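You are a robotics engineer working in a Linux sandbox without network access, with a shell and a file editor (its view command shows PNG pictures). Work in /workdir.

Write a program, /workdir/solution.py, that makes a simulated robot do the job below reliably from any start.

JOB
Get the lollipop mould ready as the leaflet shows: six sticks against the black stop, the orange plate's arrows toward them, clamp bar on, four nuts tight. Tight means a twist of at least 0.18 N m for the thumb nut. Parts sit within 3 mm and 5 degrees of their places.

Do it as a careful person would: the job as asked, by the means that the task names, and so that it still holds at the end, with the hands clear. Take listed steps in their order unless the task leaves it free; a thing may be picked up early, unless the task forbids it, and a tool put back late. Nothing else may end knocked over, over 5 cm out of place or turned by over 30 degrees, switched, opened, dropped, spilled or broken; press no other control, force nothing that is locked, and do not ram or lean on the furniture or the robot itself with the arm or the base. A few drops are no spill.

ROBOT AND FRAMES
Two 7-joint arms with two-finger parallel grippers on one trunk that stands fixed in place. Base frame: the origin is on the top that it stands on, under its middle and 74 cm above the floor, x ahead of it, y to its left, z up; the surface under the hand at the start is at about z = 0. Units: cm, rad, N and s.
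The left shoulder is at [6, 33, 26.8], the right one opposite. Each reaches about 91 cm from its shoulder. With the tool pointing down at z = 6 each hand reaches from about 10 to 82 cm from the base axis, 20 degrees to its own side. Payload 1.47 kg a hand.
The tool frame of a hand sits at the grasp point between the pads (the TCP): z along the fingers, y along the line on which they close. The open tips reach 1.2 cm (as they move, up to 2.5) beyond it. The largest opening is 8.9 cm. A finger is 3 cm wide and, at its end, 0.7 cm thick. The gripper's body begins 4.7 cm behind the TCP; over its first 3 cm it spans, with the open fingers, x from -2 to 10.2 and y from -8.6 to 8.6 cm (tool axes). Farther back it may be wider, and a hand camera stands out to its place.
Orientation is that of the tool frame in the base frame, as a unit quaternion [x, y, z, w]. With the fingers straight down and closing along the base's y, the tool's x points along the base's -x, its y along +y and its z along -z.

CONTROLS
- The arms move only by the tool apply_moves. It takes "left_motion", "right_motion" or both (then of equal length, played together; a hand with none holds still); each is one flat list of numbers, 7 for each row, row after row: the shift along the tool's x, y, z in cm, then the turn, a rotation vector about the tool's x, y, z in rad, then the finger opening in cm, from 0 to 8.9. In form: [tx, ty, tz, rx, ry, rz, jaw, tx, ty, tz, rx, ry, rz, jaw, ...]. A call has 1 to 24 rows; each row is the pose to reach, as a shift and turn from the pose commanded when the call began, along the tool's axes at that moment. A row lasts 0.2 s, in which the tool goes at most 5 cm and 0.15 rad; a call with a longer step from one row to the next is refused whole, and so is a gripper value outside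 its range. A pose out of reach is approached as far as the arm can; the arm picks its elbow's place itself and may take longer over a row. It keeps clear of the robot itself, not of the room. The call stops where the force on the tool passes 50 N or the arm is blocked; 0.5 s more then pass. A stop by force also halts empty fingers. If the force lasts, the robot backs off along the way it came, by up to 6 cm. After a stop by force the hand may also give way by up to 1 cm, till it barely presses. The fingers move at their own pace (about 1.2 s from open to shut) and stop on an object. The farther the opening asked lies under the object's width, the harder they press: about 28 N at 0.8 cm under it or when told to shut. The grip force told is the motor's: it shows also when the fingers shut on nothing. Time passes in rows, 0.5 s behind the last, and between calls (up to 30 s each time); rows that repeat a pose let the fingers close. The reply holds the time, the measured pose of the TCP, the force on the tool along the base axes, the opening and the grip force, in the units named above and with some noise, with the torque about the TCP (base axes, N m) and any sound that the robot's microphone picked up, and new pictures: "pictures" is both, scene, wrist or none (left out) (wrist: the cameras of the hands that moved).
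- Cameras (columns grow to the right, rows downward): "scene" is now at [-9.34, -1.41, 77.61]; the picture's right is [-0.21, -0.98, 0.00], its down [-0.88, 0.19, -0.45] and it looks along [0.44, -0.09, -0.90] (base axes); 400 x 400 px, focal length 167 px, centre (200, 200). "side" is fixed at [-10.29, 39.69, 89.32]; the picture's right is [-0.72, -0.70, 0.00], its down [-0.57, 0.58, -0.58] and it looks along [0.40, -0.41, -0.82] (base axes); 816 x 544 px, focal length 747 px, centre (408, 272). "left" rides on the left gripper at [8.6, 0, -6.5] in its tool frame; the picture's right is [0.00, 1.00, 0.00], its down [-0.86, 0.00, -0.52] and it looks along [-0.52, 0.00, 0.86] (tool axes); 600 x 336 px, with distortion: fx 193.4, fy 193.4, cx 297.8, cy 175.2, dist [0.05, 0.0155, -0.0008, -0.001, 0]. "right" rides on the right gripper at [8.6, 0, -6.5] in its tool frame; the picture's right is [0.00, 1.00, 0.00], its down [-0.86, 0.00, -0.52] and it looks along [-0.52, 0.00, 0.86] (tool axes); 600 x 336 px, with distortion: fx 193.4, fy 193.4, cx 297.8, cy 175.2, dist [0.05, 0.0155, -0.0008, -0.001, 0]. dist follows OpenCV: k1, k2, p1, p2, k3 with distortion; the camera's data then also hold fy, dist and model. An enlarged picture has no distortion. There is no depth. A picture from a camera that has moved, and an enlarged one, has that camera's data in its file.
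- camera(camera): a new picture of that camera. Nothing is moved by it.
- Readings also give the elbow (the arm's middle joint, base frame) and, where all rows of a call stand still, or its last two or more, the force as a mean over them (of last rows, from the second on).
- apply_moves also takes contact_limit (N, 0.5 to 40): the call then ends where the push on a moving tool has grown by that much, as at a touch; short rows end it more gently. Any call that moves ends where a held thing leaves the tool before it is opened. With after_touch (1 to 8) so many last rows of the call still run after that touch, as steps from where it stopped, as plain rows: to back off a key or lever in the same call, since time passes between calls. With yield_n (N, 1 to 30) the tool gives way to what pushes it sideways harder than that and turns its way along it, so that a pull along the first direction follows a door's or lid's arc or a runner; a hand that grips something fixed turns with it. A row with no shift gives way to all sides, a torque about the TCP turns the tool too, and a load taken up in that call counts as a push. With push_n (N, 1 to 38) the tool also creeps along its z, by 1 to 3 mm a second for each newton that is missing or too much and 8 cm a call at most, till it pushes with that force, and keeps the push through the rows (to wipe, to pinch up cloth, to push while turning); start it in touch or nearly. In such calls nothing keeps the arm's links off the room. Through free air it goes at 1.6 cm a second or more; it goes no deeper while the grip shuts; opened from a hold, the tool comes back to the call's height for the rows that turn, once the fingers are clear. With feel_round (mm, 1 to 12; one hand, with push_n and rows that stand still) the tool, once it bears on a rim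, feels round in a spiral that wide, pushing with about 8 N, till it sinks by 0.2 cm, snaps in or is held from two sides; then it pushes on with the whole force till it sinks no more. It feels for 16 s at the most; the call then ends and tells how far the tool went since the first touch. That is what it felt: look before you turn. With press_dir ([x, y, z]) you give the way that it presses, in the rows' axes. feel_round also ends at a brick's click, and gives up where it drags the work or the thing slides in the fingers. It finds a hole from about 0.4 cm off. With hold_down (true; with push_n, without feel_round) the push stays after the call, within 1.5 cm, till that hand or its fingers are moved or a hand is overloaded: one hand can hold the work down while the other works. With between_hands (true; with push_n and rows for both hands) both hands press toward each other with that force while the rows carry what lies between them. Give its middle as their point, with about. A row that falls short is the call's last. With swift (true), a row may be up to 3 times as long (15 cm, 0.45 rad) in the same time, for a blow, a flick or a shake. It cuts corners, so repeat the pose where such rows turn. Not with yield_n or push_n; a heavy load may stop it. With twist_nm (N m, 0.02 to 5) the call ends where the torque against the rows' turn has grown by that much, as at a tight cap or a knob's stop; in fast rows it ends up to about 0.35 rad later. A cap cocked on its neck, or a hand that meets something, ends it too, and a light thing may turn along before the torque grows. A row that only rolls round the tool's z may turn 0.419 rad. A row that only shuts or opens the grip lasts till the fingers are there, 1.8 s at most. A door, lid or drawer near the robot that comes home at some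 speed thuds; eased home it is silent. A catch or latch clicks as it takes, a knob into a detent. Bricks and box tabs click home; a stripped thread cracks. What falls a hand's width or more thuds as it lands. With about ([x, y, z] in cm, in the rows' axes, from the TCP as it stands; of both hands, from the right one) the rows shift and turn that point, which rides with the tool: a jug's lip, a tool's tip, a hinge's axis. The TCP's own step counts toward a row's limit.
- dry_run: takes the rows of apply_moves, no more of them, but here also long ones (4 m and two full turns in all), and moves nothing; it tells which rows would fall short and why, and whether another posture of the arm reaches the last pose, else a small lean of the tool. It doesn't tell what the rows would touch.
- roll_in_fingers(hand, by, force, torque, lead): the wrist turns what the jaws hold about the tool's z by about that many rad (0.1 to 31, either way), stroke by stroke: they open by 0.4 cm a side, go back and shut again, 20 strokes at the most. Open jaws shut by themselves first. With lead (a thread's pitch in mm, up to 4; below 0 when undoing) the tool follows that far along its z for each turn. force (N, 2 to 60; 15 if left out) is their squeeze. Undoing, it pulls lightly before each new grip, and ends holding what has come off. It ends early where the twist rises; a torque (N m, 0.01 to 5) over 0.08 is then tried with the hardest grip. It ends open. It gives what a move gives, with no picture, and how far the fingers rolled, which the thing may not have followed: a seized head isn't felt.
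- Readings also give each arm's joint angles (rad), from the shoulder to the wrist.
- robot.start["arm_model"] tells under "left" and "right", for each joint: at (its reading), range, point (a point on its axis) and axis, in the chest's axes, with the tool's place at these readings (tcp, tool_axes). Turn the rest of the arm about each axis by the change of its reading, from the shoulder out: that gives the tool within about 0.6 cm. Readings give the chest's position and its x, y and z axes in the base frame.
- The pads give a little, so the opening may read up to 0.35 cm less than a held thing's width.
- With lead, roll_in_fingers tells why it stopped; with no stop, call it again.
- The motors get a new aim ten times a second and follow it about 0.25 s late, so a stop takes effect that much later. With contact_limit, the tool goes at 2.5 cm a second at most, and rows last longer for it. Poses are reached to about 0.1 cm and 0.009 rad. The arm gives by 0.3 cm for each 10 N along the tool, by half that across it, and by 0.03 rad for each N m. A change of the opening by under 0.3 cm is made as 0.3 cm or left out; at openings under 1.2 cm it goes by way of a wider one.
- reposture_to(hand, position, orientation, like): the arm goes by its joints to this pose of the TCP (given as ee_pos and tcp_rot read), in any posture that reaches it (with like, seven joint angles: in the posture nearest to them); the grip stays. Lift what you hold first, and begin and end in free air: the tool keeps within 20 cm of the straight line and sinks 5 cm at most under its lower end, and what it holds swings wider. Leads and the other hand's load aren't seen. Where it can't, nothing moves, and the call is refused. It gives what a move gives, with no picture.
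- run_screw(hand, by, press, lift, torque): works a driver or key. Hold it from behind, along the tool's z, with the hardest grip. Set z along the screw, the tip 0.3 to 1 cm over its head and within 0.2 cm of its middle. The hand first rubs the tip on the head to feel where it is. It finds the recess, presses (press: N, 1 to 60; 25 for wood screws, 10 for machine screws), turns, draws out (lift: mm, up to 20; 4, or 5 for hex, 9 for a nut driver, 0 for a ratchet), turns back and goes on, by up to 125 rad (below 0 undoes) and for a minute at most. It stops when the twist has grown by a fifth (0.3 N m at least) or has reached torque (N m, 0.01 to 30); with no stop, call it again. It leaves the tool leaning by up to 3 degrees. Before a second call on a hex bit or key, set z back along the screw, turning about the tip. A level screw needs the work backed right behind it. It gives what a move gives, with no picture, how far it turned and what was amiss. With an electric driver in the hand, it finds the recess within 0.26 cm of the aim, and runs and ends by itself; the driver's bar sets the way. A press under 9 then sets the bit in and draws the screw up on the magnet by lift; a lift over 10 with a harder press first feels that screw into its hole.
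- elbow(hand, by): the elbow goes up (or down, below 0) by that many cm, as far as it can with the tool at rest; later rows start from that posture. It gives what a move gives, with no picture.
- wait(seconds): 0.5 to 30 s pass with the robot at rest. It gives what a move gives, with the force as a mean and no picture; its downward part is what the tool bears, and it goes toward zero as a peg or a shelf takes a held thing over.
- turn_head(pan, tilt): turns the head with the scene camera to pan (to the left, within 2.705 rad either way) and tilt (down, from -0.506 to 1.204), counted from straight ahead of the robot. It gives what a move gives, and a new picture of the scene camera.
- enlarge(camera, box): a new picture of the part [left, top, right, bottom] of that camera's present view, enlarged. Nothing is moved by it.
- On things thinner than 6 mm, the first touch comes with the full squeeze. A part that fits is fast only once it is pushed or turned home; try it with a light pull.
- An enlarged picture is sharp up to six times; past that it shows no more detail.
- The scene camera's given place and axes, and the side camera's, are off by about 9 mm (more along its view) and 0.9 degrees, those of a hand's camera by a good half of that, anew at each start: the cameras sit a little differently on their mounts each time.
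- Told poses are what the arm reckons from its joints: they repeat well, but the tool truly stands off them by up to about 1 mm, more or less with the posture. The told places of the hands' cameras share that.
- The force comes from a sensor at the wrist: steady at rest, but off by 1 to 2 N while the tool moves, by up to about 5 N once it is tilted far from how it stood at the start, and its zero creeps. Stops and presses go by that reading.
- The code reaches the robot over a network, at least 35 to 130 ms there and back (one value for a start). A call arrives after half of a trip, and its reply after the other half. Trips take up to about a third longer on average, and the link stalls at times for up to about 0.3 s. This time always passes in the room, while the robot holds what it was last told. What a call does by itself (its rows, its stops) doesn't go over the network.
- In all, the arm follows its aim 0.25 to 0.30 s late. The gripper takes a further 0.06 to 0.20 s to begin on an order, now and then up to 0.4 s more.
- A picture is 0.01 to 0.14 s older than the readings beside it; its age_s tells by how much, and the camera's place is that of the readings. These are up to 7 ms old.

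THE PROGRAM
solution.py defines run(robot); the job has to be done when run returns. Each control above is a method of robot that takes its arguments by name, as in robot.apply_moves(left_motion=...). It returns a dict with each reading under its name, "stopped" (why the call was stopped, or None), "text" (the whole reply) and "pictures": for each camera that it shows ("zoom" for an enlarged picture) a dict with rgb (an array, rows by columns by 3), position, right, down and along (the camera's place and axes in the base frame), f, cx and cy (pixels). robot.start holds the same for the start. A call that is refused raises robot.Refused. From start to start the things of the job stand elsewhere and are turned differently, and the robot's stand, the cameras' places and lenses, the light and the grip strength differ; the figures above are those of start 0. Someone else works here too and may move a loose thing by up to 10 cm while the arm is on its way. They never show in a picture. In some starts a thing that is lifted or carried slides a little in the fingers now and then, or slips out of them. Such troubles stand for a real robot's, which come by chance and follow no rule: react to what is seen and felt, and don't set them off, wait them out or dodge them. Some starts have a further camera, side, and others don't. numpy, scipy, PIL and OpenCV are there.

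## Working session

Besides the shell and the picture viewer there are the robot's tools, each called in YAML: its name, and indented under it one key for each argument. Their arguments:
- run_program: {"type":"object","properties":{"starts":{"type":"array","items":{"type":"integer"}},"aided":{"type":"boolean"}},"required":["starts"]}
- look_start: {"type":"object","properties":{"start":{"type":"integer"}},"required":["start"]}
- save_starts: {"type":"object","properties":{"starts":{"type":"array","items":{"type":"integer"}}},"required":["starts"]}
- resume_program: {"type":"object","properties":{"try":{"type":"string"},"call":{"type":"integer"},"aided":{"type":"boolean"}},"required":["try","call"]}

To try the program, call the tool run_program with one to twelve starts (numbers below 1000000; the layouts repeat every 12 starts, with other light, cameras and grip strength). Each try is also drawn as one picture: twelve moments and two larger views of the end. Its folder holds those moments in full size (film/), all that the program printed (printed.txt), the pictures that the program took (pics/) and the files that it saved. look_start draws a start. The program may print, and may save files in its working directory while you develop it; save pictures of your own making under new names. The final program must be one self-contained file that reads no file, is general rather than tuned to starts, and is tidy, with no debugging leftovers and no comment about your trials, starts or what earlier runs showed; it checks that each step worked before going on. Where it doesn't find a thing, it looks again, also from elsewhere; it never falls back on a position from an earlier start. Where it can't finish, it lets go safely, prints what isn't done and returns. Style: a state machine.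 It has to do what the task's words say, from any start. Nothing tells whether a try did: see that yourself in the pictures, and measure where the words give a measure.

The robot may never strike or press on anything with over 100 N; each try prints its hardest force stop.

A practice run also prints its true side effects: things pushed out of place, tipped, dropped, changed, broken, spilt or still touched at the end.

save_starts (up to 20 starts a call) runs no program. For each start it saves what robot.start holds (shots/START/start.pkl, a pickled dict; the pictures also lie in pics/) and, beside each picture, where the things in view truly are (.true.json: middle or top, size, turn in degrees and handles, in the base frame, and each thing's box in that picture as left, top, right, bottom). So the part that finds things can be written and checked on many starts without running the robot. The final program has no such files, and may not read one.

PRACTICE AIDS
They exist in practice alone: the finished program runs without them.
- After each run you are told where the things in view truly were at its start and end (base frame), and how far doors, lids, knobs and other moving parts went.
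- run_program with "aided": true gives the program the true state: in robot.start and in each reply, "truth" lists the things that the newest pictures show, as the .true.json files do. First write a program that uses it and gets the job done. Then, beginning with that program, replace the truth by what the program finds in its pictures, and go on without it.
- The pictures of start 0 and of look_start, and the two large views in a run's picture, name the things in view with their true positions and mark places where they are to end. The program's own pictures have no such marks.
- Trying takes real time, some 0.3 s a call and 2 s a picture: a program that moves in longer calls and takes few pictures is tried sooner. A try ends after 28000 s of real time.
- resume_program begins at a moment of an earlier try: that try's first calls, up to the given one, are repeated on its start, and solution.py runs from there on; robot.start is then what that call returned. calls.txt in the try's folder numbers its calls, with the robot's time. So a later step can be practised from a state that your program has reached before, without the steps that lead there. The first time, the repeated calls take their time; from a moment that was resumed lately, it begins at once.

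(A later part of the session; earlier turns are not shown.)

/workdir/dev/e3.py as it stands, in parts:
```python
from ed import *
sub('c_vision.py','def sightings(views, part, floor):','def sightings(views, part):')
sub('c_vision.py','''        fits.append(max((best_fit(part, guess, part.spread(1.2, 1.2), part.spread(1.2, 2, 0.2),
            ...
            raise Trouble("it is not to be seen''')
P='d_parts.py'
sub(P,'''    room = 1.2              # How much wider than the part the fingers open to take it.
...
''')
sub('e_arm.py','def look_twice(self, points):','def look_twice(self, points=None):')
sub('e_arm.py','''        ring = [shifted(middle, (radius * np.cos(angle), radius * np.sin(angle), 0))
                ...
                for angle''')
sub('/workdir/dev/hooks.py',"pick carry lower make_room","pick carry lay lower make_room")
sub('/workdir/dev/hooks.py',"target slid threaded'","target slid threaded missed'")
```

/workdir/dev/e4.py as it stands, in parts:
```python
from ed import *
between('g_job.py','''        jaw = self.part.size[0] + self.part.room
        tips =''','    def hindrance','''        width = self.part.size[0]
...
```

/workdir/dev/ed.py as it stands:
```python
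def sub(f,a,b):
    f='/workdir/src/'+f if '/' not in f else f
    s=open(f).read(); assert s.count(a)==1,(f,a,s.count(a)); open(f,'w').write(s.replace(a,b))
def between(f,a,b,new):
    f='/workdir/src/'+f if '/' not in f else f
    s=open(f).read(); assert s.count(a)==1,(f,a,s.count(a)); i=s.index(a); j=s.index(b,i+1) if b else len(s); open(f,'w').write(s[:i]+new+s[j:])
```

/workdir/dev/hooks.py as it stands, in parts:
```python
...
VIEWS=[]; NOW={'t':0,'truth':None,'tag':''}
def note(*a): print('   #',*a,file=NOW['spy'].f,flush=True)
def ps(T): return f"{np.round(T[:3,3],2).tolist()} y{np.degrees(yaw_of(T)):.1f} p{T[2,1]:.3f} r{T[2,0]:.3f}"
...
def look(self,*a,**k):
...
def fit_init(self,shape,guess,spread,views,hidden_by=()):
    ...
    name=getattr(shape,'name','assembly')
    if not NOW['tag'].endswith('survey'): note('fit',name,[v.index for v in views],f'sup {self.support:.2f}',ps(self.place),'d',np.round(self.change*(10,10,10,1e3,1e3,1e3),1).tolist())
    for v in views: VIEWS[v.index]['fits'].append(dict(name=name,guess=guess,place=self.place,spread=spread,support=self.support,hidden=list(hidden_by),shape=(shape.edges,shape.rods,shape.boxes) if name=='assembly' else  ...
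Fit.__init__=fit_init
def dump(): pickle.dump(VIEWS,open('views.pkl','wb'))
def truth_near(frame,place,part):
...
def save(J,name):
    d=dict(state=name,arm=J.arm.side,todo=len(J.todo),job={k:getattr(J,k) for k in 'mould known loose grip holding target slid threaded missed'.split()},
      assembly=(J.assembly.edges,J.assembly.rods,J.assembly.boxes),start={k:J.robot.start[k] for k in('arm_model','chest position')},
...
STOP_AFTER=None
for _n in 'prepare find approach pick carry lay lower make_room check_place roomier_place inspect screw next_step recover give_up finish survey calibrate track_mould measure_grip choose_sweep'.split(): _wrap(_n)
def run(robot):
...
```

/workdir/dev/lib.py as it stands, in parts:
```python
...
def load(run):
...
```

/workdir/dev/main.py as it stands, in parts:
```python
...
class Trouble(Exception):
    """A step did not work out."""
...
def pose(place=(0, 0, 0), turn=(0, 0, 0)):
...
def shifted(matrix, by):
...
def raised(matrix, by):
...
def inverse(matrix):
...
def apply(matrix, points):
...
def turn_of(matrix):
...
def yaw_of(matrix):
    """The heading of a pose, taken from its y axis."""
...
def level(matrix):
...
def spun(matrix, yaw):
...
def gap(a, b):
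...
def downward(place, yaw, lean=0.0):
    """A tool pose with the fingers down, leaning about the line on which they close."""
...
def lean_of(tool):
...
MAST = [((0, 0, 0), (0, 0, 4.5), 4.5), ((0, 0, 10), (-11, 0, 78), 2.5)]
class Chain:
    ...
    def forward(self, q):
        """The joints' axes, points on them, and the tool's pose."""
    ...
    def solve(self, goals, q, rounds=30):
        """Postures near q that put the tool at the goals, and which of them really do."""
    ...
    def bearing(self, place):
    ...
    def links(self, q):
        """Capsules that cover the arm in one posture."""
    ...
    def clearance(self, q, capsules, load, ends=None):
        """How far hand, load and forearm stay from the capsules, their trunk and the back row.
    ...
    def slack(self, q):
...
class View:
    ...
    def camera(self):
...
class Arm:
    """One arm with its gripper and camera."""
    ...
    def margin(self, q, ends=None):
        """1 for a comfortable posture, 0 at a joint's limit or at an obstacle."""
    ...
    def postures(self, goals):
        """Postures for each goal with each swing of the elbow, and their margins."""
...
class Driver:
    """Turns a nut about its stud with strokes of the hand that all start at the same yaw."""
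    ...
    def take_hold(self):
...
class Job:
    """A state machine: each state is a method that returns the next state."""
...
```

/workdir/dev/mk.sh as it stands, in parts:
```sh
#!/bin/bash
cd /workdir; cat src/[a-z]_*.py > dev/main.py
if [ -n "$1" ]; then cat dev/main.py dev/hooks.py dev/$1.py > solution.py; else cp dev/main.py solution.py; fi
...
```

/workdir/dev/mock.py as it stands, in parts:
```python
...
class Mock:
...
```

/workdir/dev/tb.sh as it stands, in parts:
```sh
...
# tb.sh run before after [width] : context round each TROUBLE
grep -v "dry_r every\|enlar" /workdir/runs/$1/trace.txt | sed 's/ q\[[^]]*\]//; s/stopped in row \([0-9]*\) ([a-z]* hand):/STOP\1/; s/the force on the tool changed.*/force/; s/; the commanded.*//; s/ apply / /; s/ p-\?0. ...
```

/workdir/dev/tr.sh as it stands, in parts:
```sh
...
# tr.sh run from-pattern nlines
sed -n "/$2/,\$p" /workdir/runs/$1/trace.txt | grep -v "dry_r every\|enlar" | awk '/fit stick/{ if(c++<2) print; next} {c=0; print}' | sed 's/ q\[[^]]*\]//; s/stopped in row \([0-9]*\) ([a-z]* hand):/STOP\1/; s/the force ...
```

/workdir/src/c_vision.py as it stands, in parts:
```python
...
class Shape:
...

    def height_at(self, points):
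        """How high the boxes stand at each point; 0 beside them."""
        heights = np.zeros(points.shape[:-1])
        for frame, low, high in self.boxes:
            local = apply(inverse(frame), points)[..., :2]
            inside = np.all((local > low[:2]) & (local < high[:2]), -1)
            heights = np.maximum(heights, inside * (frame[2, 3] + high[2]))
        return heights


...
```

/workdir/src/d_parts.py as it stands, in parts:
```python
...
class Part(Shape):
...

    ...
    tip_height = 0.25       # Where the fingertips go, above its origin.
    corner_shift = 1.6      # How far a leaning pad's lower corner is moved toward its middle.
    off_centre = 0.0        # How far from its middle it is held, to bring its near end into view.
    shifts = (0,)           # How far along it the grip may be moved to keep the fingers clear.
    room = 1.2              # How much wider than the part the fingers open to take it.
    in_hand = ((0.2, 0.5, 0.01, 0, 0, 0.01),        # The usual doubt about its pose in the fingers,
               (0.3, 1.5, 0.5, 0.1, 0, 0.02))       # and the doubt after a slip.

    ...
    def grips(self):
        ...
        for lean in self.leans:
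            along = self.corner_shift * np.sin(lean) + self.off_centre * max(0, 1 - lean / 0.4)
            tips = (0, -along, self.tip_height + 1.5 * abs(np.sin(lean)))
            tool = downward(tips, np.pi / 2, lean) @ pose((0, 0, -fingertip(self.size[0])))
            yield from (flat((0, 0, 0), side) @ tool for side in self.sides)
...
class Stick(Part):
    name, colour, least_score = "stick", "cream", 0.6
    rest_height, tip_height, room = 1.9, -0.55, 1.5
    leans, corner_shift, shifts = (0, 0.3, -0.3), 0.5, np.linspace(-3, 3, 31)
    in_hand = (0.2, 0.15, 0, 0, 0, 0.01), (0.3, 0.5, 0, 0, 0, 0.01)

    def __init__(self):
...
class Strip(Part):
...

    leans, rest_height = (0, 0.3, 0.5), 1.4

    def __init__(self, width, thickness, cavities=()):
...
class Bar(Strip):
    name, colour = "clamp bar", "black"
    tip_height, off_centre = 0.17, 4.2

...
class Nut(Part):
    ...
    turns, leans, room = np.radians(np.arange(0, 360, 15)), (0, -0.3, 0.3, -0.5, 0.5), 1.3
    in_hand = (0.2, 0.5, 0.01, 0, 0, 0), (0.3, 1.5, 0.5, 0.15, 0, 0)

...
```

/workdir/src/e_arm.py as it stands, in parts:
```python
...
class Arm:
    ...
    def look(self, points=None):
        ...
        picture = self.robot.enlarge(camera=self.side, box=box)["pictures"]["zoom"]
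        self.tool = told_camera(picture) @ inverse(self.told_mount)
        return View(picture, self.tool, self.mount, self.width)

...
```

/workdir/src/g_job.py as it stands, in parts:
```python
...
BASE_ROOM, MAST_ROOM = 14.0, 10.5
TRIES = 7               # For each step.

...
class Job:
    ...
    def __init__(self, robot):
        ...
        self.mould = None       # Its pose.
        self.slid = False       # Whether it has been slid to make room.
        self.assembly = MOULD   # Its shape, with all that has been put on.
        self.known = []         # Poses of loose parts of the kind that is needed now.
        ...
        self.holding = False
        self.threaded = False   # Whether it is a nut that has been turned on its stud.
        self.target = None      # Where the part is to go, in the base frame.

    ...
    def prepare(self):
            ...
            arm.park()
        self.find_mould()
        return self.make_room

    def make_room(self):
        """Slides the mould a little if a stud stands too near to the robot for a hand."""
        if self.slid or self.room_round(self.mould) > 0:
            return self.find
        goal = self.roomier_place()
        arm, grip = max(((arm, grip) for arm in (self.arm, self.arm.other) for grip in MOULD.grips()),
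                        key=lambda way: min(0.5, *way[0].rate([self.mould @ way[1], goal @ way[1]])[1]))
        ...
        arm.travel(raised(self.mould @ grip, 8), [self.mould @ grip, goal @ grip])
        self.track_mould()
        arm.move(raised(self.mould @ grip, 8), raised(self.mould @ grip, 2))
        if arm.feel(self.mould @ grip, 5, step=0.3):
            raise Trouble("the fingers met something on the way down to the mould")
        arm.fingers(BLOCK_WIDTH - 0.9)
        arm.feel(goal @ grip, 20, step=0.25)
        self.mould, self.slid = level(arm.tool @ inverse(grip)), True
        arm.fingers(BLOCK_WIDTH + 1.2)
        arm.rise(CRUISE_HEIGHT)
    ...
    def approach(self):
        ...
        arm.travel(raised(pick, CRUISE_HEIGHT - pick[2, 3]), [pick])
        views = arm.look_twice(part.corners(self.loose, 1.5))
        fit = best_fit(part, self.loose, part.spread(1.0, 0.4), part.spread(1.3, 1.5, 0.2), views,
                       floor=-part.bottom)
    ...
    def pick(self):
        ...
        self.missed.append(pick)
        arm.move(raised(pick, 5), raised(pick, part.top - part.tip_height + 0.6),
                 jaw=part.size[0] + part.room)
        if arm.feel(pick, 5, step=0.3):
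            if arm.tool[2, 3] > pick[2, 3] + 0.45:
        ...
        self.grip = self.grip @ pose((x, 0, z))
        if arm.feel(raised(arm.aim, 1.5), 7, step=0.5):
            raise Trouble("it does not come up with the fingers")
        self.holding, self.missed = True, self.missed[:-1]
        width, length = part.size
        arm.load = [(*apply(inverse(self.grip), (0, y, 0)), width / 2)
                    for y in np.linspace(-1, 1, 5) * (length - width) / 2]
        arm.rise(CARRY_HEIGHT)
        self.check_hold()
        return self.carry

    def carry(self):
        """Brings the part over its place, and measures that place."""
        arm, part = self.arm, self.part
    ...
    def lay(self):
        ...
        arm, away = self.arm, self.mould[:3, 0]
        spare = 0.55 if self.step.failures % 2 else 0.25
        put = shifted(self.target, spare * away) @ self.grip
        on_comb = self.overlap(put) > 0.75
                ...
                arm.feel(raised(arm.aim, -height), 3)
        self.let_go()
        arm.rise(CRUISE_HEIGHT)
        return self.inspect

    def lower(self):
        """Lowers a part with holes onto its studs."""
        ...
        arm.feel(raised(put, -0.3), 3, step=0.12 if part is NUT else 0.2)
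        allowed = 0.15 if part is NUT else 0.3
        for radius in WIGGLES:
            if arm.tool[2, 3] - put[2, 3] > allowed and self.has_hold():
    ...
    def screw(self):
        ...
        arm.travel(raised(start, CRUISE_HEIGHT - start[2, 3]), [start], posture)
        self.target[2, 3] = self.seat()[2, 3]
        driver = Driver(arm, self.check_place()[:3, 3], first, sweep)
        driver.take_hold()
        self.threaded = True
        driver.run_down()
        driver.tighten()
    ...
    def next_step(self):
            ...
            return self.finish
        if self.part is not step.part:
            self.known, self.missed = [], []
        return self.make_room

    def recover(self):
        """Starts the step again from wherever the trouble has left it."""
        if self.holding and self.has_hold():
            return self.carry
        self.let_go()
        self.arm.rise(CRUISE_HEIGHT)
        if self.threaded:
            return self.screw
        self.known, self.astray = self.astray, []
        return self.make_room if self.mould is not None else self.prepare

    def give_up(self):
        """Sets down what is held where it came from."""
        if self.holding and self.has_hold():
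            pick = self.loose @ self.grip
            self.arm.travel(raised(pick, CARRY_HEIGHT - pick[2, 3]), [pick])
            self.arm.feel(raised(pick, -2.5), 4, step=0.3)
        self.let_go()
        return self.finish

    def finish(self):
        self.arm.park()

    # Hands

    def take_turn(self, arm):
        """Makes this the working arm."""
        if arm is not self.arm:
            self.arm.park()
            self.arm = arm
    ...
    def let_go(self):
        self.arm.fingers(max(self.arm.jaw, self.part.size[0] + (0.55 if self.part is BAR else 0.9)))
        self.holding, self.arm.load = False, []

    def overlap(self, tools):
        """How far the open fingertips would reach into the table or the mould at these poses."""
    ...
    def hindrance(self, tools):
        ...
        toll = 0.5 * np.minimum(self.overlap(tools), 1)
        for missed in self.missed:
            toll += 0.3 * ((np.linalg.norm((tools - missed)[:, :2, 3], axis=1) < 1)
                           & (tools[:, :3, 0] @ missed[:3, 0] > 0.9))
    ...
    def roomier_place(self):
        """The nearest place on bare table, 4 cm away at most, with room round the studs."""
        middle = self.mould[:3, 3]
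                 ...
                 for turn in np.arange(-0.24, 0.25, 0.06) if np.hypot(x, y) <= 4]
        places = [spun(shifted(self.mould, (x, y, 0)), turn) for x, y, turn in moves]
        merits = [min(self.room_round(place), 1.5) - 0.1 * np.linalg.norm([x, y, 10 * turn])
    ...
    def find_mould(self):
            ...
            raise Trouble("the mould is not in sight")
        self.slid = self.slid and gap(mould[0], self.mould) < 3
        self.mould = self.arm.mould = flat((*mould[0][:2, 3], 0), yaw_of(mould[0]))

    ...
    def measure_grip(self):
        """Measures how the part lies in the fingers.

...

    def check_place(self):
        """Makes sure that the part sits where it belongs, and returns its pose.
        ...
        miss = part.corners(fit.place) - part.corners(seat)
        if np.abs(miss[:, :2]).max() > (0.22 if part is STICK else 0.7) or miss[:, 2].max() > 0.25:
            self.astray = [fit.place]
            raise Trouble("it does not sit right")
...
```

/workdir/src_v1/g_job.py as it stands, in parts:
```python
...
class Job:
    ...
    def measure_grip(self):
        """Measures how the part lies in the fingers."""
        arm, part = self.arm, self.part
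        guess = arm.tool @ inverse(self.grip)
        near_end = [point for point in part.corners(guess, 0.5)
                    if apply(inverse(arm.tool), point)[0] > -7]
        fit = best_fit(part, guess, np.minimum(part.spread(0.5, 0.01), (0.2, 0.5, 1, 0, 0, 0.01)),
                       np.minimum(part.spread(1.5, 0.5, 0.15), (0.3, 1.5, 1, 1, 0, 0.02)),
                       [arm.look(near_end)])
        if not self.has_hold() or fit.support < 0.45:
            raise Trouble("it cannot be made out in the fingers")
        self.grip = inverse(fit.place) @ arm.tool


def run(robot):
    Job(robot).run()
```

```bash
cd /workdir; grep -E "^(3[7-9]|40|42[3-9]|43[0-1]|60[7-9]|61[0-4]) " runs/017_start34/trace.txt | grep -v "enl" | cut -c1-330
```

```text
37 47.7 apply L1 [23.8,14.17,3.47] y84.3 l0.00 w5.61 g25.0 F[0.1,0.5,1.2] T[0.03,0.16,-0.08] q[0.1,-0.4,0.9,3.0,0.6,0.5,-1.3] 
38 49.7 apply L6 [24.71,14.42,3.46] y77.9 l0.00 w5.61 g24.7 F[4.6,0.6,0.0] T[-0.01,-0.31,0.01] q[0.1,-0.3,0.9,3.0,0.6,0.5,-1.4] stopped in row 6 (left hand): the force on the tool changed by as much as was asked; the commanded pose now lies on the row's line, as far along as the tool got
39 51.1 apply L1 [24.71,14.42,3.45] y77.9 l0.00 w6.79 g0.0 F[0.2,0.1,-0.1] T[0.0,0.04,0.0] q[0.1,-0.3,0.9,3.0,0.6,0.5,-1.4] 
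40 52.3 apply L3 [24.7,14.45,11.98] y77.9 l0.01 w6.79 g0.0 F[0.3,0.1,-0.1] T[-0.01,0.04,-0.01] q[0.2,-0.7,0.7,2.9,0.5,0.9,-1.4] 
423 533.1 repos L0 [31.63,25.38,11.98] y165.1 l-0.00 w3.81 g0.0 F[0.3,-0.5,-0.1] T[0.06,0.06,0.01] q[0.9,-0.7,-0.7,2.9,-0.5,0.9,0.4] 
426 535.4 apply L2 [30.32,20.49,11.98] y165.1 l-0.00 w3.81 g0.1 F[0.4,-0.4,-0.1] T[0.04,0.08,0.01] q[1.0,-0.6,-0.6,2.8,-0.4,0.9,0.6] 
429 538.1 apply L3 [31.56,25.06,5.37] y165.2 l-0.01 w3.81 g0.2 F[0.2,-0.5,-0.1] T[0.07,0.04,0.02] q[1.0,-0.4,-0.8,2.9,-0.5,0.6,0.4] stops so far: 1, the hardest at 50 N stopped in row 3 (left hand): the force on the tool passed its limit at 50 N (the readings are from after the stop); the commanded pose is now the measured one
430 539.1 apply L2 [31.58,25.07,12.01] y165.1 l-0.01 w3.81 g0.1 F[0.2,-0.6,-0.2] T[0.06,0.04,0.0] q[0.9,-0.7,-0.7,2.9,-0.5,0.9,0.4] stops so far: 1, the hardest at 50 N
431 540.8 apply L1 [31.59,25.06,12.0] y165.1 l-0.01 w8.83 g0.0 F[0.2,-0.4,-0.2] T[0.05,0.04,0.0] q[0.9,-0.7,-0.7,2.9,-0.5,0.9,0.4] stops so far: 1, the hardest at 50 N
607 830.4 repos L0 [17.19,35.34,12.01] y165.1 l-0.50 w3.84 g0.0 F[0.4,-0.7,0.2] T[0.05,0.05,-0.03] q[0.6,-0.9,-0.6,2.9,-0.4,1.5,0.2] stops so far: 1, the hardest at 50 N
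610 832.6 apply L2 [18.47,40.18,11.95] y165.1 l-0.50 w3.84 g0.1 F[0.2,-0.7,0.5] T[0.05,0.0,-0.04] q[0.5,-0.8,-0.7,2.9,-0.6,1.5,0.0] stops so far: 1, the hardest at 50 N
613 834.9 apply L3 [17.34,36.26,9.09] y164.8 l-0.50 w3.84 g0.0 F[0.2,-0.5,0.4] T[0.02,0.02,-0.02] q[0.6,-0.8,-0.7,3.0,-0.5,1.4,0.2] stops so far: 1, the hardest at 50 N
614 837.1 apply L1 [17.39,36.2,11.98] y165.0 l-0.50 w3.84 g0.1 F[0.2,-0.5,0.2] T[0.03,0.02,-0.03] q[1.3,-1.9,-1.2,2.8,-0.8,2.3,1.0] stops so far: 1, the hardest at 50 N
```

```bash
cd /workdir/dev; cat > t_x.py <<'E'
RESUME='/workdir/runs/017_start34/state_353.pkl'
_rp=Arm.reposture
def show(arm,tag):
    r=arm.robot.camera(camera=arm.side)
    print(tag,arm.tool[:3,3].round(1),round(lean_of(arm.tool),2),arm.force,[(t['centre'],t['yaw'],t['tilt'],t['foot_top_z']) for t in r['truth'] if 'bar' in t['name']])
def rp(self,posture,goal=None):
    show(self,'before'); r=_rp(self,posture,goal); show(self,f'after {r}'); return r
Arm.reposture=rp
def mg(self): raise SystemError
Job.measure_grip=mg
traceback.print_exc=lambda:None
E
./mk.sh t_x; python3 - <<'E'
import pickle
V=pickle.load(open('/workdir/runs/017_start34/views.pkl','rb'))
for i in (91,92,93,94): print(V[i]['tag'],[(t['name'][:12],t['centre'],t['size'],t['yaw']) for t in V[i]['truth'] if 'nut' in t['name'] or 'leaf' in t['name'] or 'base' in t['name']])
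E
```

```text
1579 dev/main.py
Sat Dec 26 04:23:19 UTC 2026
nut 1:approach [('lollipop mou', [21.2, 16.1, 2.0], [29.0, 13.4, 3.9], -103.0), ('thumb nut', [19.0, 48.4, 0.8], [2.6, 2.6, 1.5], -72.0), ('thumb nut', [16.7, 35.5, 0.8], [2.6, 2.6, 1.5], -68.0), ('thumb nut', [18.9, 42.1, 0.8], [2.6, 2.6, 1.5], -109.0), ('thumb nut', [31.7, 25.3, 0.8], [2.6, 2.6, 1.5], -88.0), ('mould leafle', [52.8, 18.1, 13.3], [42.0, 19.3, 26.5], -92.0)]
nut 1:approach [('lollipop mou', [21.2, 16.1, 2.0], [29.0, 13.4, 3.9], -103.0), ('thumb nut', [19.0, 48.4, 0.8], [2.6, 2.6, 1.5], -72.0), ('thumb nut', [16.7, 35.5, 0.8], [2.6, 2.6, 1.5], -68.0), ('thumb nut', [18.9, 42.1, 0.8], [2.6, 2.6, 1.5], -109.0), ('thumb nut', [31.7, 25.3, 0.8], [2.6, 2.6, 1.5], -88.0), ('mould leafle', [52.8, 18.1, 13.3], [42.0, 19.3, 26.5], -92.0)]
nut 1:survey [('lollipop mou', [21.2, 16.1, 2.0], [29.0, 13.4, 3.9], -103.0), ('thumb nut', [19.0, 48.4, 0.8], [2.6, 2.6, 1.5], -72.0), ('thumb nut', [16.7, 35.5, 0.8], [2.6, 2.6, 1.5], -68.0), ('thumb nut', [18.9, 42.1, 0.8], [2.6, 2.6, 1.5], -109.0), ('thumb nut', [31.7, 25.3, 0.8], [2.6, 2.6, 1.5], -88.0), ('mould leafle', [52.8, 18.1, 13.3], [42.0, 19.3, 26.5], -92.0)]
nut 1:survey [('lollipop mou', [21.2, 16.1, 2.0], [29.0, 13.4, 3.9], -103.0), ('thumb nut', [19.0, 48.4, 0.8], [2.6, 2.6, 1.5], -72.0), ('thumb nut', [16.7, 35.5, 0.8], [2.6, 2.6, 1.5], -68.0), ('thumb nut', [18.9, 42.1, 0.8], [2.6, 2.6, 1.5], -109.0), ('thumb nut', [31.7, 25.3, 0.8], [2.6, 2.6, 1.5], -88.0), ('mould leafle', [52.8, 18.1, 13.3], [42.0, 19.3, 26.5], -92.0)]
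```

resume_program:
  try: "017_start34"
  call: 353
  aided: true

```text
start 34: the program ran to its end; ended at 442 s after 11 calls; force stops 0; side effects: lp bar is still touched; picture: runs/018_start34/film.png
truly, at the start (base frame, cm): lollipop mould base middle [20.1, 14.8, 2.0], turned -96.0 degrees; lollipop stick middle [35.8, 55.6, 1.9], turned -94.0 degrees; lollipop stick middle [35.5, 52.1, 1.9], turned -94.0 degrees; lollipop stick middle [35.3, 48.5, 1.9], turned -94.0 degrees; lollipop stick middle [35.0, 44.9, 1.9], turned -94.0 degrees; lollipop stick middle [34.7, 41.3, 1.9], turned -94.0 degrees; lollipop stick middle [34.5, 37.7, 1.9], turned -94.0 degrees; mould top plate middle [22.1, -18.9, 1.9], turned -91.0 degrees; clamp bar middle [14.1, -18.9, 1.8], turned -91.0 degrees; thumb nut middle [19.0, 48.4, 0.8], turned -72.0 degrees; thumb nut middle [16.7, 35.5, 0.8], turned -68.0 degrees; thumb nut middle [18.9, 42.1, 0.8], turned -109.0 degrees; thumb nut middle [31.7, 25.3, 0.8], turned -88.0 degrees; mould leaflet middle [52.8, 18.1, 13.3], turned -92.0 degrees; icing sugar tub middle [63.5, -18.5, 4.8], turned -90.0 degrees; plate rest middle [18.1, -18.9, 0.7], turned -91.0 degrees
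truly, at the end (base frame, cm): lollipop mould base middle [21.1, 15.9, 2.0], turned -103.0 degrees; lollipop stick middle [21.4, 22.0, 2.0], turned 77.0 degrees; lollipop stick middle [20.5, 18.1, 2.0], turned 77.0 degrees; lollipop stick middle [19.6, 14.2, 2.0], turned -103.0 degrees; lollipop stick middle [18.7, 10.3, 2.0], turned 77.0 degrees; lollipop stick middle [17.9, 6.4, 2.0], turned -103.0 degrees; lollipop stick middle [22.3, 25.9, 2.0], turned 77.0 degrees; mould top plate middle [24.7, 15.2, 2.5], turned -103.0 degrees; clamp bar middle [16.8, 15.5, 5.7], turned 75.0 degrees; thumb nut middle [19.0, 48.4, 0.8], turned -72.0 degrees; thumb nut middle [16.7, 35.5, 0.8], turned -68.0 degrees; thumb nut middle [18.9, 42.1, 0.8], turned -109.0 degrees; thumb nut middle [31.7, 25.3, 0.8], turned -88.0 degrees; stick rest middle [35.1, 45.9, 1.1], turned -94.0 degrees; sprinkles tub middle [63.5, 67.0, 4.8], turned -90.0 degrees; cocoa butter tub middle [63.5, 48.5, 4.8], turned -90.0 degrees
before [ 14.1 -18.5  12.1] 0.49 [ 0.2  0.3 -1.1] [([14.0, -18.8, 9.1], -91.0, 30, [1.5, 16.7])]
after False [ 14.1 -18.5  12.1] 0.49 [ 0.2  0.3 -1.1] [([13.9, -18.8, 9.1], -91.0, 30, [1.5, 16.7])]
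before [ 14.1 -18.5  12.1] 0.49 [ 0.2  0.3 -1.1] [([13.9, -18.8, 9.1], -91.0, 30, [1.5, 16.7])]
after True [23.7 -5.5 24.8] 0.0 [ 0.   0.4 -1.3] [([22.5, -5.2, 22.0], -12.0, 58, [9.6, 34.5])]
before [23.7 -5.5 24.8] 0.0 [ 0.   0.4 -1.3] [([22.5, -5.2, 22.0], -12.0, 58, [9.6, 34.5])]
after True [17.  15.7 12. ] 0.49 [ 0.1 -4.2  1. ] [([17.0, 16.0, 9.0], 75.0, 26, [2.3, 15.8])]
sim 442s real 15s
```

```bash
cd /workdir/dev; cat > e5.py <<'E'
from ed import *
G='g_job.py'; P='d_parts.py'; A='e_arm.py'; C='c_vision.py'
sub(A,'''        self.tool = told_camera(picture) @ inverse(self.told_mount)
''','')
sub(C,'''    def height_at(self, points):
        """How high the boxes stand at each point; 0 beside them."""
        heights = np.zeros(points.shape[:-1])
        for frame, low, high in self.boxes:
            local = apply(inverse(frame), points)[..., :2]
            inside = np.all((local > low[:2]) & (local < high[:2]), -1)
''','''    def height_at(self, points, spare=0.0):
        """How high the boxes stand at or just beside each point."""
        heights = np.zeros(points.shape[:-1])
        for frame, low, high in self.boxes:
            local = apply(inverse(frame), points)[..., :2]
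            inside = np.all((local + spare > low[:2]) & (local - spare < high[:2]), -1)
''')
sub(P,'''    corner_shift = 1.6      # How far a leaning pad's lower corner is moved toward its middle.
''','''    corner = (1.6, 0.0)     # How far a leaning pad's lower corner goes toward its middle, and down.
''')
sub(P,'''            along = self.corner_shift * np.sin(lean) + self.off_centre * max(0, 1 - lean / 0.4)
            tips = (0, -along, self.tip_height + 1.5 * abs(np.sin(lean)))
''','''            along = self.corner[0] * np.sin(lean) + self.off_centre * max(0, 1 - lean / 0.4)
            tips = (0, -along, self.tip_height + (1.5 - self.corner[1]) * abs(np.sin(lean)))
''')
sub(P,'''    rest_height, tip_height, room = 1.9, -0.55, 1.5
    leans, corner_shift, shifts = (0, 0.3, -0.3), 0.5, np.linspace(-3, 3, 31)
    in_hand = (0.2, 0.15, 0, 0, 0, 0.01), (0.3, 0.5, 0, 0, 0, 0.01)
''','''    rest_height, tip_height, room = 1.9, -0.47, 1.5
    leans, corner, shifts = (0, 0.3, -0.3), (0.5, 0.0), np.linspace(-3, 3, 31)
    in_hand = (0.1, 0.15, 0, 0, 0, 0.01), (0.15, 0.5, 0, 0, 0, 0.01)
''')
sub(P,'''    leans, rest_height = (0, 0.3, 0.5), 1.4
''','''    leans, corner, rest_height = (0, 0.3, 0.5), (1.8, 0.9), 1.4
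''')
sub(P,"tip_height, off_centre = 0.17, 4.2","tip_height, off_centre = 0.12, 4.0")
sub(P,"in_hand = ((0.2, 0.5, 0.01, 0, 0, 0.01), ","in_hand = ((0.15, 0.3, 0.01, 0, 0, 0.01),")
sub(P,"in_hand = (0.2, 0.5, 0.01, 0, 0, 0), (0.3, 1.5, 0.5, 0.15, 0, 0)","in_hand = (0.15, 0.3, 0.01, 0, 0, 0), (0.2, 1.0, 0.5, 0.15, 0, 0)")

sub(G,'''        self.slid = False       # Whether it has been slid to make room.
''','''        self.home = None        # Where it stood before it was slid to make room.
        self.slides = 0
''')
sub(G,'''        self.threaded = False   # Whether it is a nut that has been turned on its stud.
''','''        self.askew = False      # Whether the part has turned or slid in the fingers.
        self.on_stud = False    # Whether it is a nut that has been left on its stud.
''')
sub(G,'''        self.find_mould()
        return self.make_room
''','''        self.find_mould()
        self.take_turn(self.arm)
        return self.make_room
''')
sub(G,'''        if self.slid or self.room_round(self.mould) > 0:
            return self.find
        goal = self.roomier_place()
''','''        if self.slides >= 3 or self.room_round(self.mould) > 0.3:
            return self.find
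        if self.home is None or gap(self.home, self.mould) > 5:
            self.home = self.mould
        self.slides += 1
        goal = self.roomier_place()
        if self.room_round(goal) < self.room_round(self.mould) + 0.3:
            return self.find
''')
sub(G,'''        arm.move(raised(self.mould @ grip, 8), raised(self.mould @ grip, 2))
''','''        arm.move(raised(self.mould @ grip, 8), raised(self.mould @ grip, 4))
''')
sub(G,'''        arm.feel(goal @ grip, 20, step=0.25)
        self.mould, self.slid = level(arm.tool @ inverse(grip)), True
''','''        arm.feel(goal @ grip, 30, step=0.15)
        self.mould = level(arm.tool @ inverse(grip))
''')
sub(G,'''        self.track_mould()
        return self.find

    def find''','''        self.track_mould()
        return self.make_room

    def find''')
sub(G,'''        views = arm.look_twice(part.corners(self.loose, 1.5))
''','''        if not arm.in_reach(arm.straight([pick], 1.0)):
            raise Trouble(f"the {arm.side} hand cannot get down to it")
        views = arm.look_twice(part.corners(self.loose, 1.5))
''')
sub(G,'''        arm.move(raised(pick, 5), raised(pick, part.top - part.tip_height + 0.6),
                 jaw=part.size[0] + part.room)
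''','''        clear = max(CARRY_HEIGHT - pick[2, 3], part.top - part.tip_height + 1.5)
        arm.move(raised(pick, clear + 1.5), raised(pick, clear), jaw=part.size[0] + part.room)
''')
sub(G,'''        if arm.feel(raised(arm.aim, 1.5), 7, step=0.5):
            raise Trouble("it does not come up with the fingers")
''','''        if arm.feel(raised(arm.aim, 1.5), 7, step=0.5):
            self.check_hold()
            raise Trouble("it does not come up with the fingers")
''')
sub(G,'''        arm.rise(CARRY_HEIGHT)
        self.check_hold()
        return self.carry
''','''        arm.rise(CARRY_HEIGHT)
        self.check_hold()
        if isinstance(part, Strip):
            self.measure_grip()
        return self.carry
''')
sub(G,'''        spare = 0.55 if self.step.failures % 2 else 0.25
''','''        offset = away @ (self.target @ self.grip - self.target)[:3, 3]
        spare = np.clip(0.25 - offset / 2, 0.15, 0.45) + 0.3 * (self.step.failures % 2)
''')
sub(G,'''        allowed = 0.15 if part is NUT else 0.3
''','''        allowed = 0.15 if part is NUT else 0.6
''')
sub(G,'''        self.let_go()
        arm.rise(CRUISE_HEIGHT)
        return self.screw if part is NUT else self.inspect
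''','''        self.let_go()
        self.on_stud = part is NUT
        arm.rise(CRUISE_HEIGHT)
        return self.screw if part is NUT else self.inspect
''')
sub(G,'''        self.target[2, 3] = self.seat()[2, 3]
        driver = Driver(arm, self.check_place()[:3, 3], first, sweep)
        driver.take_hold()
        self.threaded = True
''','''        self.target[2, 3], self.on_stud = self.seat()[2, 3], False
        driver = Driver(arm, self.check_place()[:3, 3], first, sweep)
        self.on_stud = True
        driver.take_hold()
''')
sub(G,'''        self.threaded = False
        self.assembly =''','''        self.on_stud = False
        self.assembly =''')
sub(G,'''        if self.part is not step.part:
            self.known, self.missed = [], []
''','''        if self.part is not step.part:
            self.known, self.missed = [], []
        if isinstance(step.part, Strip):
            self.track_mould()
''')
between(G,'    def recover(self):','    def finish(self):','''    def recover(self):
        """Starts the step again from wherever the trouble has left it."""
        if self.holding and self.has_hold():
            return self.put_back if self.askew else self.carry
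        self.let_go()
        self.arm.rise(CRUISE_HEIGHT)
        if self.on_stud:
            return self.screw
        self.known, self.astray = self.astray, []
        return self.make_room if self.mould is not None else self.prepare

    def put_back(self):
        """Sets down what is held where it came from."""
        arm, pick = self.arm, self.loose @ self.grip
        above = raised(pick, max(arm.aim[2, 3], CARRY_HEIGHT) - pick[2, 3])
        if gap(arm.aim, above) > 1:
            arm.rise(CRUISE_HEIGHT)
            arm.travel(raised(pick, CRUISE_HEIGHT - pick[2, 3]), [pick])
        arm.feel(raised(pick, -0.3), 4, step=0.3)
        self.let_go()
        return self.recover

    def give_up(self):
        if self.holding and self.has_hold():
            self.put_back()
        self.let_go()
        return self.finish

''')
sub(G,"        self.holding, self.arm.load = False, []\n","        self.holding, self.askew, self.arm.load = False, False, []\n")
between(G,'    def overlap(self, tools):','        for missed in self.missed:\n            toll','''    def overlap(self, tools, spare=0.0):
        """How far the open fingers would reach into the table or the mould at these poses."""
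        width = self.part.size[0]
        points = np.array([(x, side * ((width + self.part.room) / 2 + y), fingertip(width) - back, 1)
                           for x in np.linspace(-1.5, 1.5, 9) for side in (-1, 1)
                           for y, back in FINGER_PROFILE])
        points = (points @ np.swapaxes(tools, -1, -2))[..., :3]
        ground = self.assembly.height_at(apply(inverse(self.mould), points), spare)
        return np.maximum(0, ground + 0.08 - points[..., 2]).max(-1)

    def hindrance(self, tools):
        """A toll for picks with little room for the fingers, and for such as have failed before."""
        toll = 0.25 * sum(np.minimum(self.overlap(tools, spare), 1) for spare in (0.1, 0.45))
''')
sub(G,'''TRIES = 7 ''','''# A finger's outer side: how far out from its pad, and how far back from its tip.
FINGER_PROFILE = [(0, 0), (0.35, 0), (0.7, 0), (1.1, 1.0), (2.0, 2.6), (3.0, 2.6)]
TRIES = 7 ''')
sub(G,'''        """The nearest place on bare table, 4 cm away at most, with room round the studs."""''','''        """The nearest place on bare table, within 4 cm of its home, with room round the studs."""''')
sub(G,"places = [spun(shifted(self.mould, (x, y, 0)), turn)","places = [spun(shifted(self.home, (x, y, 0)), turn)")
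sub(G,'''        self.slid = self.slid and gap(mould[0], self.mould) < 3
''','')
between(G,'''        """Measures how the part lies in the fingers.''','    def check_place','''        """Measures how the part lies in the fingers."""
        arm, part = self.arm, self.part
        arm.settle()
        guess = arm.tool @ inverse(self.grip)
        views = [arm.look([point for point in part.corners(guess, 1.5 if part is STICK else 0.5)
                           if apply(inverse(arm.tool), point)[0] > -7])]
        fit = best_fit(part, guess, *part.in_hand, views)
        self.check_hold()
        slip = np.abs(part.corners(fit.place) - part.corners(guess)).max()
        if (fit.support < 0.55 or slip > 0.8) and self.step.failures < TRIES - 3:
            self.askew = True
            raise Trouble("it has moved in the fingers")
        if fit.support > 0.5:
            self.grip = inverse(fit.place) @ arm.tool

''')
sub(G,'''        if np.abs(miss[:, :2]).max() > (0.22 if part is STICK else 0.7) or miss[:, 2].max() > 0.25:
''','''        aside, above = (0.22, 0.4) if part is STICK else (0.7, 0.25)
        if np.abs(miss[:, :2]).max() > aside or miss[:, 2].max() > above:
''')
H='/workdir/dev/hooks.py'
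sub(H,"target slid threaded missed'","target home slides on_stud askew missed'")
sub(H,"next_step recover give_up","next_step recover put_back give_up")
sub(H,"""    if not NOW['tag'].endswith('survey'): note('fit',name,[v.index for v in views],f'sup {self.support:.2f}',ps(self.place),'d',np.round(self.change*(10,10,10,1e3,1e3,1e3),1).tolist())
""","""    if NOW['tag'].endswith('calibrate'): note('fit',name,[v.index for v in views],f'sup {self.support:.2f}',ps(self.place))
""")
sub(H,"def dump():","""_best=best_fit
def best_fit(shape,guess,usual,unusual,views,*a,**k):
    f=_best(shape,guess,usual,unusual,views,*a,**k); d=inverse(guess)@f.place
    views[0].best=f; VIEWS[views[0].index].setdefault('best',[]).append(dict(name=getattr(shape,'name','assembly'),guess=guess,place=f.place,support=f.support))
    if not NOW['tag'].endswith('survey'): note('fit',getattr(shape,'name','assembly'),[v.index for v in views],f'sup {f.support:.2f}',ps(f.place),'d',np.round(np.r_[10*d[:3,3],1e3*turn_of(d)],1).tolist())
    return f
def dump():""")
E
python3 e5.py; python3 mock.py 0 3 10 4 7; sed -i 's/ | grep -v "fit stick"//' tb.sh
```

```text
nut 3: the left hand finds no way to [19.2  9.8 12. ]
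nut 3: the left hand finds no way to [19.9 -8.4 20.4]
nut 3: the left hand finds no way to [19.9 -8.4 20.4]
The mould is ready.
0 sim 818 cpu 10 {'r': 45, 'a': 401, 'short': 0} sL sL sL sL sL sL oR cR0.5 nL [L4.9] nL [L3.0] nL nL [L4.9] nL [L4.9]
The mould is ready.
3 sim 786 cpu 9 {'r': 35, 'a': 404, 'short': 0} room -4.2->0.9 [3.  2.5] 0.24 sL sL sL sL sL sL oR cR nL [L4.9] nL [L3.3] nL-0.3 [L4.9] nL-0.3 [L3.8]
The mould is ready.
10 sim 793 cpu 9 {'r': 40, 'a': 388, 'short': 1} room -1.4->1.6 [ 1.5 -0.5] -0.12 sL sL sL sL sL0.3 sL0.3 oR0.3 cR0.5 nL-0.3 [L4.9] nL-0.3 [L4.9] nL-0.5 [L4.9] nL0.3 [R3.8]
The mould is ready.
4 sim 776 cpu 8 {'r': 35, 'a': 388, 'short': 4} room -2.9->1.7 [2. 1.] 0.24 sL sL sL sL sL sL oR cR nL [L4.9] nL [L3.8] nL [L4.9] nL-0.3 [L4.9]
The mould is ready.
7 sim 747 cpu 8 {'r': 37, 'a': 370, 'short': 2} sL sL sL sL sL sL oR cR nL [L4.9] nL [L4.9] nL-0.3 [L4.9] nL-0.3 [L4.9]
```

```bash
cd /workdir/dev; cat > x2.py <<'E'
import sys; sys.argv=sys.argv[:1]
from mock import *
_t=Arm.travel
def t(self,goal,onward=(),posture=None):
    try: _t(self,goal,onward,posture)
    except Trouble:
        print('from',self.tool[:3,3],np.degrees(yaw_of(self.tool)),self.q,'margin',self.margin(self.q[None]))
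        q,s=self.postures([goal]+list(onward)); print(s); posture=q[0,s.min(0).argmax()]; print('to',goal[:3,3],np.degrees(yaw_of(goal)),posture)
        above=goal; end=posture
        first, last = (np.array([self.chain.sense * np.clip(self.chain.bearing(tool[:3, 3]), -1, 1),-0.5, 0, 2.45, 0, 1.2, q[6]]) for tool, q in ((self.tool, self.q), (goal, end)))
        for stops in ([end], [(first + last) / 2, end], [first, end], [last, end], [first, last, end]):
            way = np.vstack([np.linspace(a, b, 16) for a, b in zip([self.q] + stops, stops)])
            m=self.margin(way,[self.tool[:3,3],goal[:3,3]]); T=self.chain.forward(way)[2]
            print(len(stops),m.min().round(2),m.argmin(),T[m.argmin(),:3,3],T[:,2,3].min().round(1))
        raise
Arm.travel=t
go(0)
E
python3 x2.py | head -24
```

```text
from [ 17.274 -25.737  12.   ] -147.29577951560782 [-0.863 -1.279  1.6    1.536  1.278  1.553  1.321] margin [-0.127]
[[1.    0.981 0.981 0.978 0.978]
 [0.774 0.819 0.817 0.863 0.862]]
to [19.2  9.8 12. ] 99.0 [ 0.382 -0.712  0.727  2.855  0.567  0.942 -0.797]
1 -2.68 3 [ 18.316 -21.143  20.703] 12.0
2 -3.3 2 [ 14.728 -23.722  24.02 ] 12.0
2 -3.3 2 [ 14.728 -23.723  24.02 ] 12.0
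2 -3.3 2 [ 14.727 -23.721  24.02 ] 12.0
3 -3.3 2 [ 14.728 -23.723  24.02 ] 12.0
nut 3: the left hand finds no way to [19.2  9.8 12. ]
from [ 17.274 -25.737  12.   ] -147.29577951560782 [-0.863 -1.279  1.6    1.536  1.278  1.553  1.321] margin [-0.127]
[[0.994 0.979 0.962 0.962 0.772]]
to [19.871 -8.415 20.354] -0.9999999999999998 [ 1.284  0.063 -0.215  2.044  0.376  1.265 -2.247]
1 -3.66 2 [ 10.584 -25.999  28.317] 12.0
2 -3.3 2 [ 14.727 -23.722  24.02 ] 12.0
2 -3.3 2 [ 14.728 -23.723  24.02 ] 12.0
2 -3.3 2 [ 14.726 -23.72   24.019] 12.0
3 -3.3 2 [ 14.728 -23.723  24.02 ] 12.0
nut 3: the left hand finds no way to [19.9 -8.4 20.4]
from [ 17.274 -25.737  12.   ] -147.29577951560782 [-0.863 -1.279  1.6    1.536  1.278  1.553  1.321] margin [-0.127]
[[0.994 0.979 0.962 0.962 0.772]]
to [19.871 -8.415 20.354] -0.9999999999999998 [ 1.284  0.063 -0.215  2.044  0.376  1.265 -2.247]
1 -3.66 2 [ 10.584 -25.999  28.317] 12.0
2 -3.3 2 [ 14.727 -23.722  24.02 ] 12.0
```

```bash
cd /workdir/dev; cat > e6.py <<'E'
from ed import *
A='e_arm.py'
between(A,'''        near = gap(self.tool, goal) < 15''','    # Looking','''        for _ in range(3):
            near = gap(self.tool, goal) < 15 and np.abs(posture - self.q)[:6].max() < 0.8
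            guided = bool(self.load) or near
            if (guided and self.glide(goal, posture, onward) or self.swing(goal, posture)
                    or not guided and self.glide(goal, posture, onward)):
                return
            self.retreat()
        raise Trouble(f"the {self.side} hand finds no way to {goal[:3, 3].round(1)}")

    def retreat(self):
        """A short level move to where the arm has most room."""
        goals = np.array([shifted(self.aim, (6 * np.cos(angle), 6 * np.sin(angle), 0))
                          for angle in np.radians(np.arange(0, 360, 30))])
        q, reached = self.chain.solve(goals, np.tile(self.q, (len(goals), 1)))
        room = self.chain.clearance(q, MAST + self.other.resting, self.load)
        self.move(goals[np.argmax(np.where(reached & (self.chain.slack(q) > 0.05), room, -9))])

    def park(self):
        if np.abs(self.q - PARKED).max() > 0.5:
            goal = self.chain.forward(PARKED[None])[2][0]
            if not self.swing(goal, PARKED):
                self.travel(downward(goal[:3, 3], self.chain.bearing(goal[:3, 3])))
                self.swing(goal, PARKED)
        self.resting = self.chain.links(self.q)

''')
between(A,'''        sides = np.array([self.aim @''','''        return [first''','''        sides = np.array([self.aim @ pose((x, y, 0)) for x in (0, 3, -3) for y in (5, -5)])
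        q, reached = self.chain.solve(sides, np.tile(self.q, (len(sides), 1)))
        scores = np.where(reached, self.margin(q), -9)
        self.move(sides[np.argmax(scores[:2] if scores[:2].max() > 0.3 else scores)])
''')
E
python3 e6.py; python3 mock.py 0 1 2 5 6 8 9 11 | grep -v ready
```

```text
0 sim 770 cpu 8 {'r': 31, 'a': 392, 'short': 0} sL sL sL sL sL sL oR cR0.5 nL [L4.9] nL [L3.0] nL [L4.9] nL-0.3 [L4.9]
1 sim 741 cpu 7 {'r': 36, 'a': 368, 'short': 2} sL sL sL sL sL sL oR cR0.5 nL [L4.9] nL [L4.9] nL-0.3 [L4.9] nL-0.5 [L4.9]
2 sim 753 cpu 8 {'r': 37, 'a': 382, 'short': 0} sL sL sL sL sL sL oR cR0.5 nL [L4.9] nL-0.3 [L3.3] nL-0.3 [L4.9] nL-0.3 [L4.9]
5 sim 757 cpu 8 {'r': 35, 'a': 394, 'short': 0} sL sL sL sL sL sL oR cR0.5 nL [L4.9] nL-0.3 [L3.1] nL-0.3 [L4.9] nL-0.3 [L3.8]
6 sim 745 cpu 8 {'r': 34, 'a': 369, 'short': 2} sL sL sL sL sL sL oR cR0.5 nL [L4.9] nL [L4.9] nL-0.3 [L4.9] nL-0.5 [L4.9]
8 sim 751 cpu 8 {'r': 34, 'a': 369, 'short': 2} sL sL sL sL sL sL oR cR nL [L4.9] nL-0.3 [L4.9] nL-0.3 [L4.9] nL-0.5 [L4.9]
9 sim 741 cpu 8 {'r': 37, 'a': 368, 'short': 2} sL sL sL sL sL sL oR cR nL [L4.9] nL [L4.9] nL-0.3 [L4.9] nL-0.3 [L4.9]
11 sim 739 cpu 8 {'r': 32, 'a': 370, 'short': 0} sL sL sL sL sL sL oR cR nL [L4.9] nL [L4.9] nL [L4.9] nL-0.5 [L4.9]
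```

```bash
cd /workdir; for s in 24 28; do grep -B13 "== nut 1:inspect" runs/017_start$s/trace.txt | grep -v "dry_r\|enl" | sed 's/ q\[[^]]*\]//; s/stopped in row \([0-9]*\) ([a-z]* hand):/STOP\1/; s/; the commanded.*//' | cut -c1-175; done; ls runs/017_start24/state_* | tr '\n' ' ' | sed 's/runs.017_start24.state_//g; s/.pkl//g'
```

```text
441 549.9 apply L13 [22.86,4.6,5.88] y-69.1 l0.00 w3.46 g0.0 F[-0.2,0.7,0.3] T[-0.09,-0.01,0.02] 
442 551.1 apply L1 [22.79,4.56,5.9] y-69.3 l0.00 w2.57 g21.3 F[-2.9,0.0,1.4] T[-0.12,0.07,0.02] 
443 554.4 apply L13 [22.83,4.66,5.83] y75.2 l-0.00 w2.57 g21.4 F[1.5,5.0,2.7] T[0.05,0.02,0.0] STOP12 the torque grew by the amount asked
444 558.3 apply L11 [22.77,4.5,5.84] y47.0 l-0.00 w2.51 g20.9 F[-0.1,1.1,0.7] T[-0.05,0.02,0.16] 
445 559.3 apply L11 [22.76,4.49,5.83] y44.8 l-0.00 w2.51 g20.6 F[-0.3,0.4,0.4] T[-0.08,0.02,-0.16] STOP3 the torque grew by the amount asked
446 562.9 apply L11 [22.8,4.52,5.83] y16.7 l-0.00 w2.57 g20.8 F[0.8,0.8,1.1] T[-0.13,-0.01,0.0] 
447 564.1 apply L1 [22.8,4.52,5.82] y16.7 l-0.00 w3.46 g0.1 F[0.0,0.6,0.3] T[-0.08,0.03,0.02] 
448 567.1 apply L12 [22.75,4.54,5.79] y-69.9 l0.00 w3.46 g0.1 F[0.1,0.8,0.4] T[-0.11,0.04,0.02] 
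449 567.8 apply L1 [22.87,4.59,5.9] y-69.5 l0.00 w3.46 g0.1 F[-0.2,0.6,0.5] T[-0.07,-0.01,0.02] 
450 569.0 apply L1 [22.79,4.54,5.88] y-69.6 l0.00 w2.57 g22.0 F[-3.1,-0.3,1.5] T[-0.07,0.08,-0.07] 
451 572.2 apply L11 [22.83,4.58,5.85] y-98.0 l-0.00 w2.61 g21.8 F[-3.5,0.8,1.8] T[-0.12,0.0,0.08] 
452 573.4 apply L1 [22.89,4.58,5.86] y-98.0 l-0.00 w3.46 g0.1 F[-0.2,0.8,0.3] T[-0.11,-0.01,0.02] 
453 574.4 apply L2 [22.81,4.58,12.01] y-98.0 l-0.01 w3.46 g0.1 F[-0.3,0.8,0.2] T[-0.1,-0.02,0.02] 
== nut 1:inspect t=574 call=453
416 553.0 apply L1 [22.43,1.27,5.98] y0.1 l-0.00 w3.47 g0.0 F[0.5,-0.2,0.2] T[0.03,0.07,0.0] 
417 556.5 apply L13 [22.44,1.29,5.99] y-79.8 l0.00 w3.47 g0.0 F[0.3,-0.1,0.3] T[0.02,0.04,0.0] 
418 558.0 apply L1 [22.43,1.29,5.99] y-79.7 l0.00 w2.6 g25.0 F[-0.3,-0.3,0.5] T[0.02,0.06,0.0] 
419 561.6 apply L13 [22.42,1.28,5.93] y-0.0 l-0.00 w2.55 g25.3 F[0.1,-0.2,0.4] T[0.05,0.05,-0.02] 
420 562.9 apply L1 [22.42,1.28,5.93] y0.1 l0.00 w3.47 g0.1 F[0.4,-0.2,0.5] T[0.02,0.06,0.0] 
421 566.1 apply L13 [22.38,1.26,5.92] y-79.6 l0.01 w3.47 g0.0 F[0.2,-0.4,0.3] T[0.06,0.04,0.0] 
422 567.6 apply L1 [22.44,1.26,5.94] y-79.7 l0.01 w2.53 g23.8 F[1.1,-0.2,0.3] T[0.05,0.07,-0.02] 
423 570.5 apply L13 [22.42,1.26,5.88] y63.8 l0.00 w2.53 g24.0 F[0.0,-1.3,0.2] T[0.09,0.07,-0.08] STOP12 the torque grew by the amount asked
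424 573.3 apply L11 [22.47,1.32,5.87] y52.5 l0.00 w2.53 g24.5 F[0.3,-0.5,0.3] T[0.04,0.09,-0.05] STOP6 the torque grew by the amount asked
425 576.6 apply L11 [22.52,1.32,5.87] y24.0 l0.00 w2.53 g24.0 F[0.5,-0.4,0.1] T[0.06,0.08,0.08] 
426 577.9 apply L9 [22.46,1.3,5.87] y18.4 l0.00 w2.53 g24.4 F[-0.1,-0.9,0.5] T[0.04,0.05,-0.04] STOP4 the torque grew by the amount asked
427 579.2 apply L1 [22.46,1.3,5.86] y18.5 l0.00 w3.45 g0.1 F[0.4,-0.2,0.3] T[0.03,0.06,0.0] 
428 580.2 apply L2 [22.43,1.3,11.97] y18.5 l0.00 w3.45 g0.0 F[0.5,-0.3,0.8] T[0.04,0.08,0.0] 
== nut 1:inspect t=580 call=428
101 11 118 130 146 158 174 186 202 229 236 244 262 297 312 332 347 391 400 45 458 470 479 555 567 576 62 634 648 695 704 75 
```

```bash
cd /workdir/dev; cat > t_x.py <<'E'
def run(robot):
    def nut():
        T=[t for t in robot.camera(camera='left')['truth'] if 'nut' in t['name']]
        t=min(T,key=lambda t:np.hypot(t['centre'][0]-22.4,t['centre'][1]-1.3)); return t['yaw']
    def step(a,jaw=1.6):
        robot.apply_moves(left_motion=[0,0,0,0,0,a,jaw]); r=robot.wait(seconds=0.5)
        T=pose(r['left_ee_pos'],Rotation.from_quat(r['left_tcp_rot']).as_rotvec())
        return f"{np.degrees(yaw_of(T)):.0f}/{nut():.0f}/{r['left_wrist_torque'][2]:.2f}/{r['left_grip_width']:.2f}"
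    print('hand yaw/nut yaw/torque/width')
    print(step(0.001),' '.join(step(0.04) for _ in range(30)))
    print('back',' '.join(step(-0.04) for _ in range(16)))
E
./mk.sh t_x
```

```text
1616 dev/main.py
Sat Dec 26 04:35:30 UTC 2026
```

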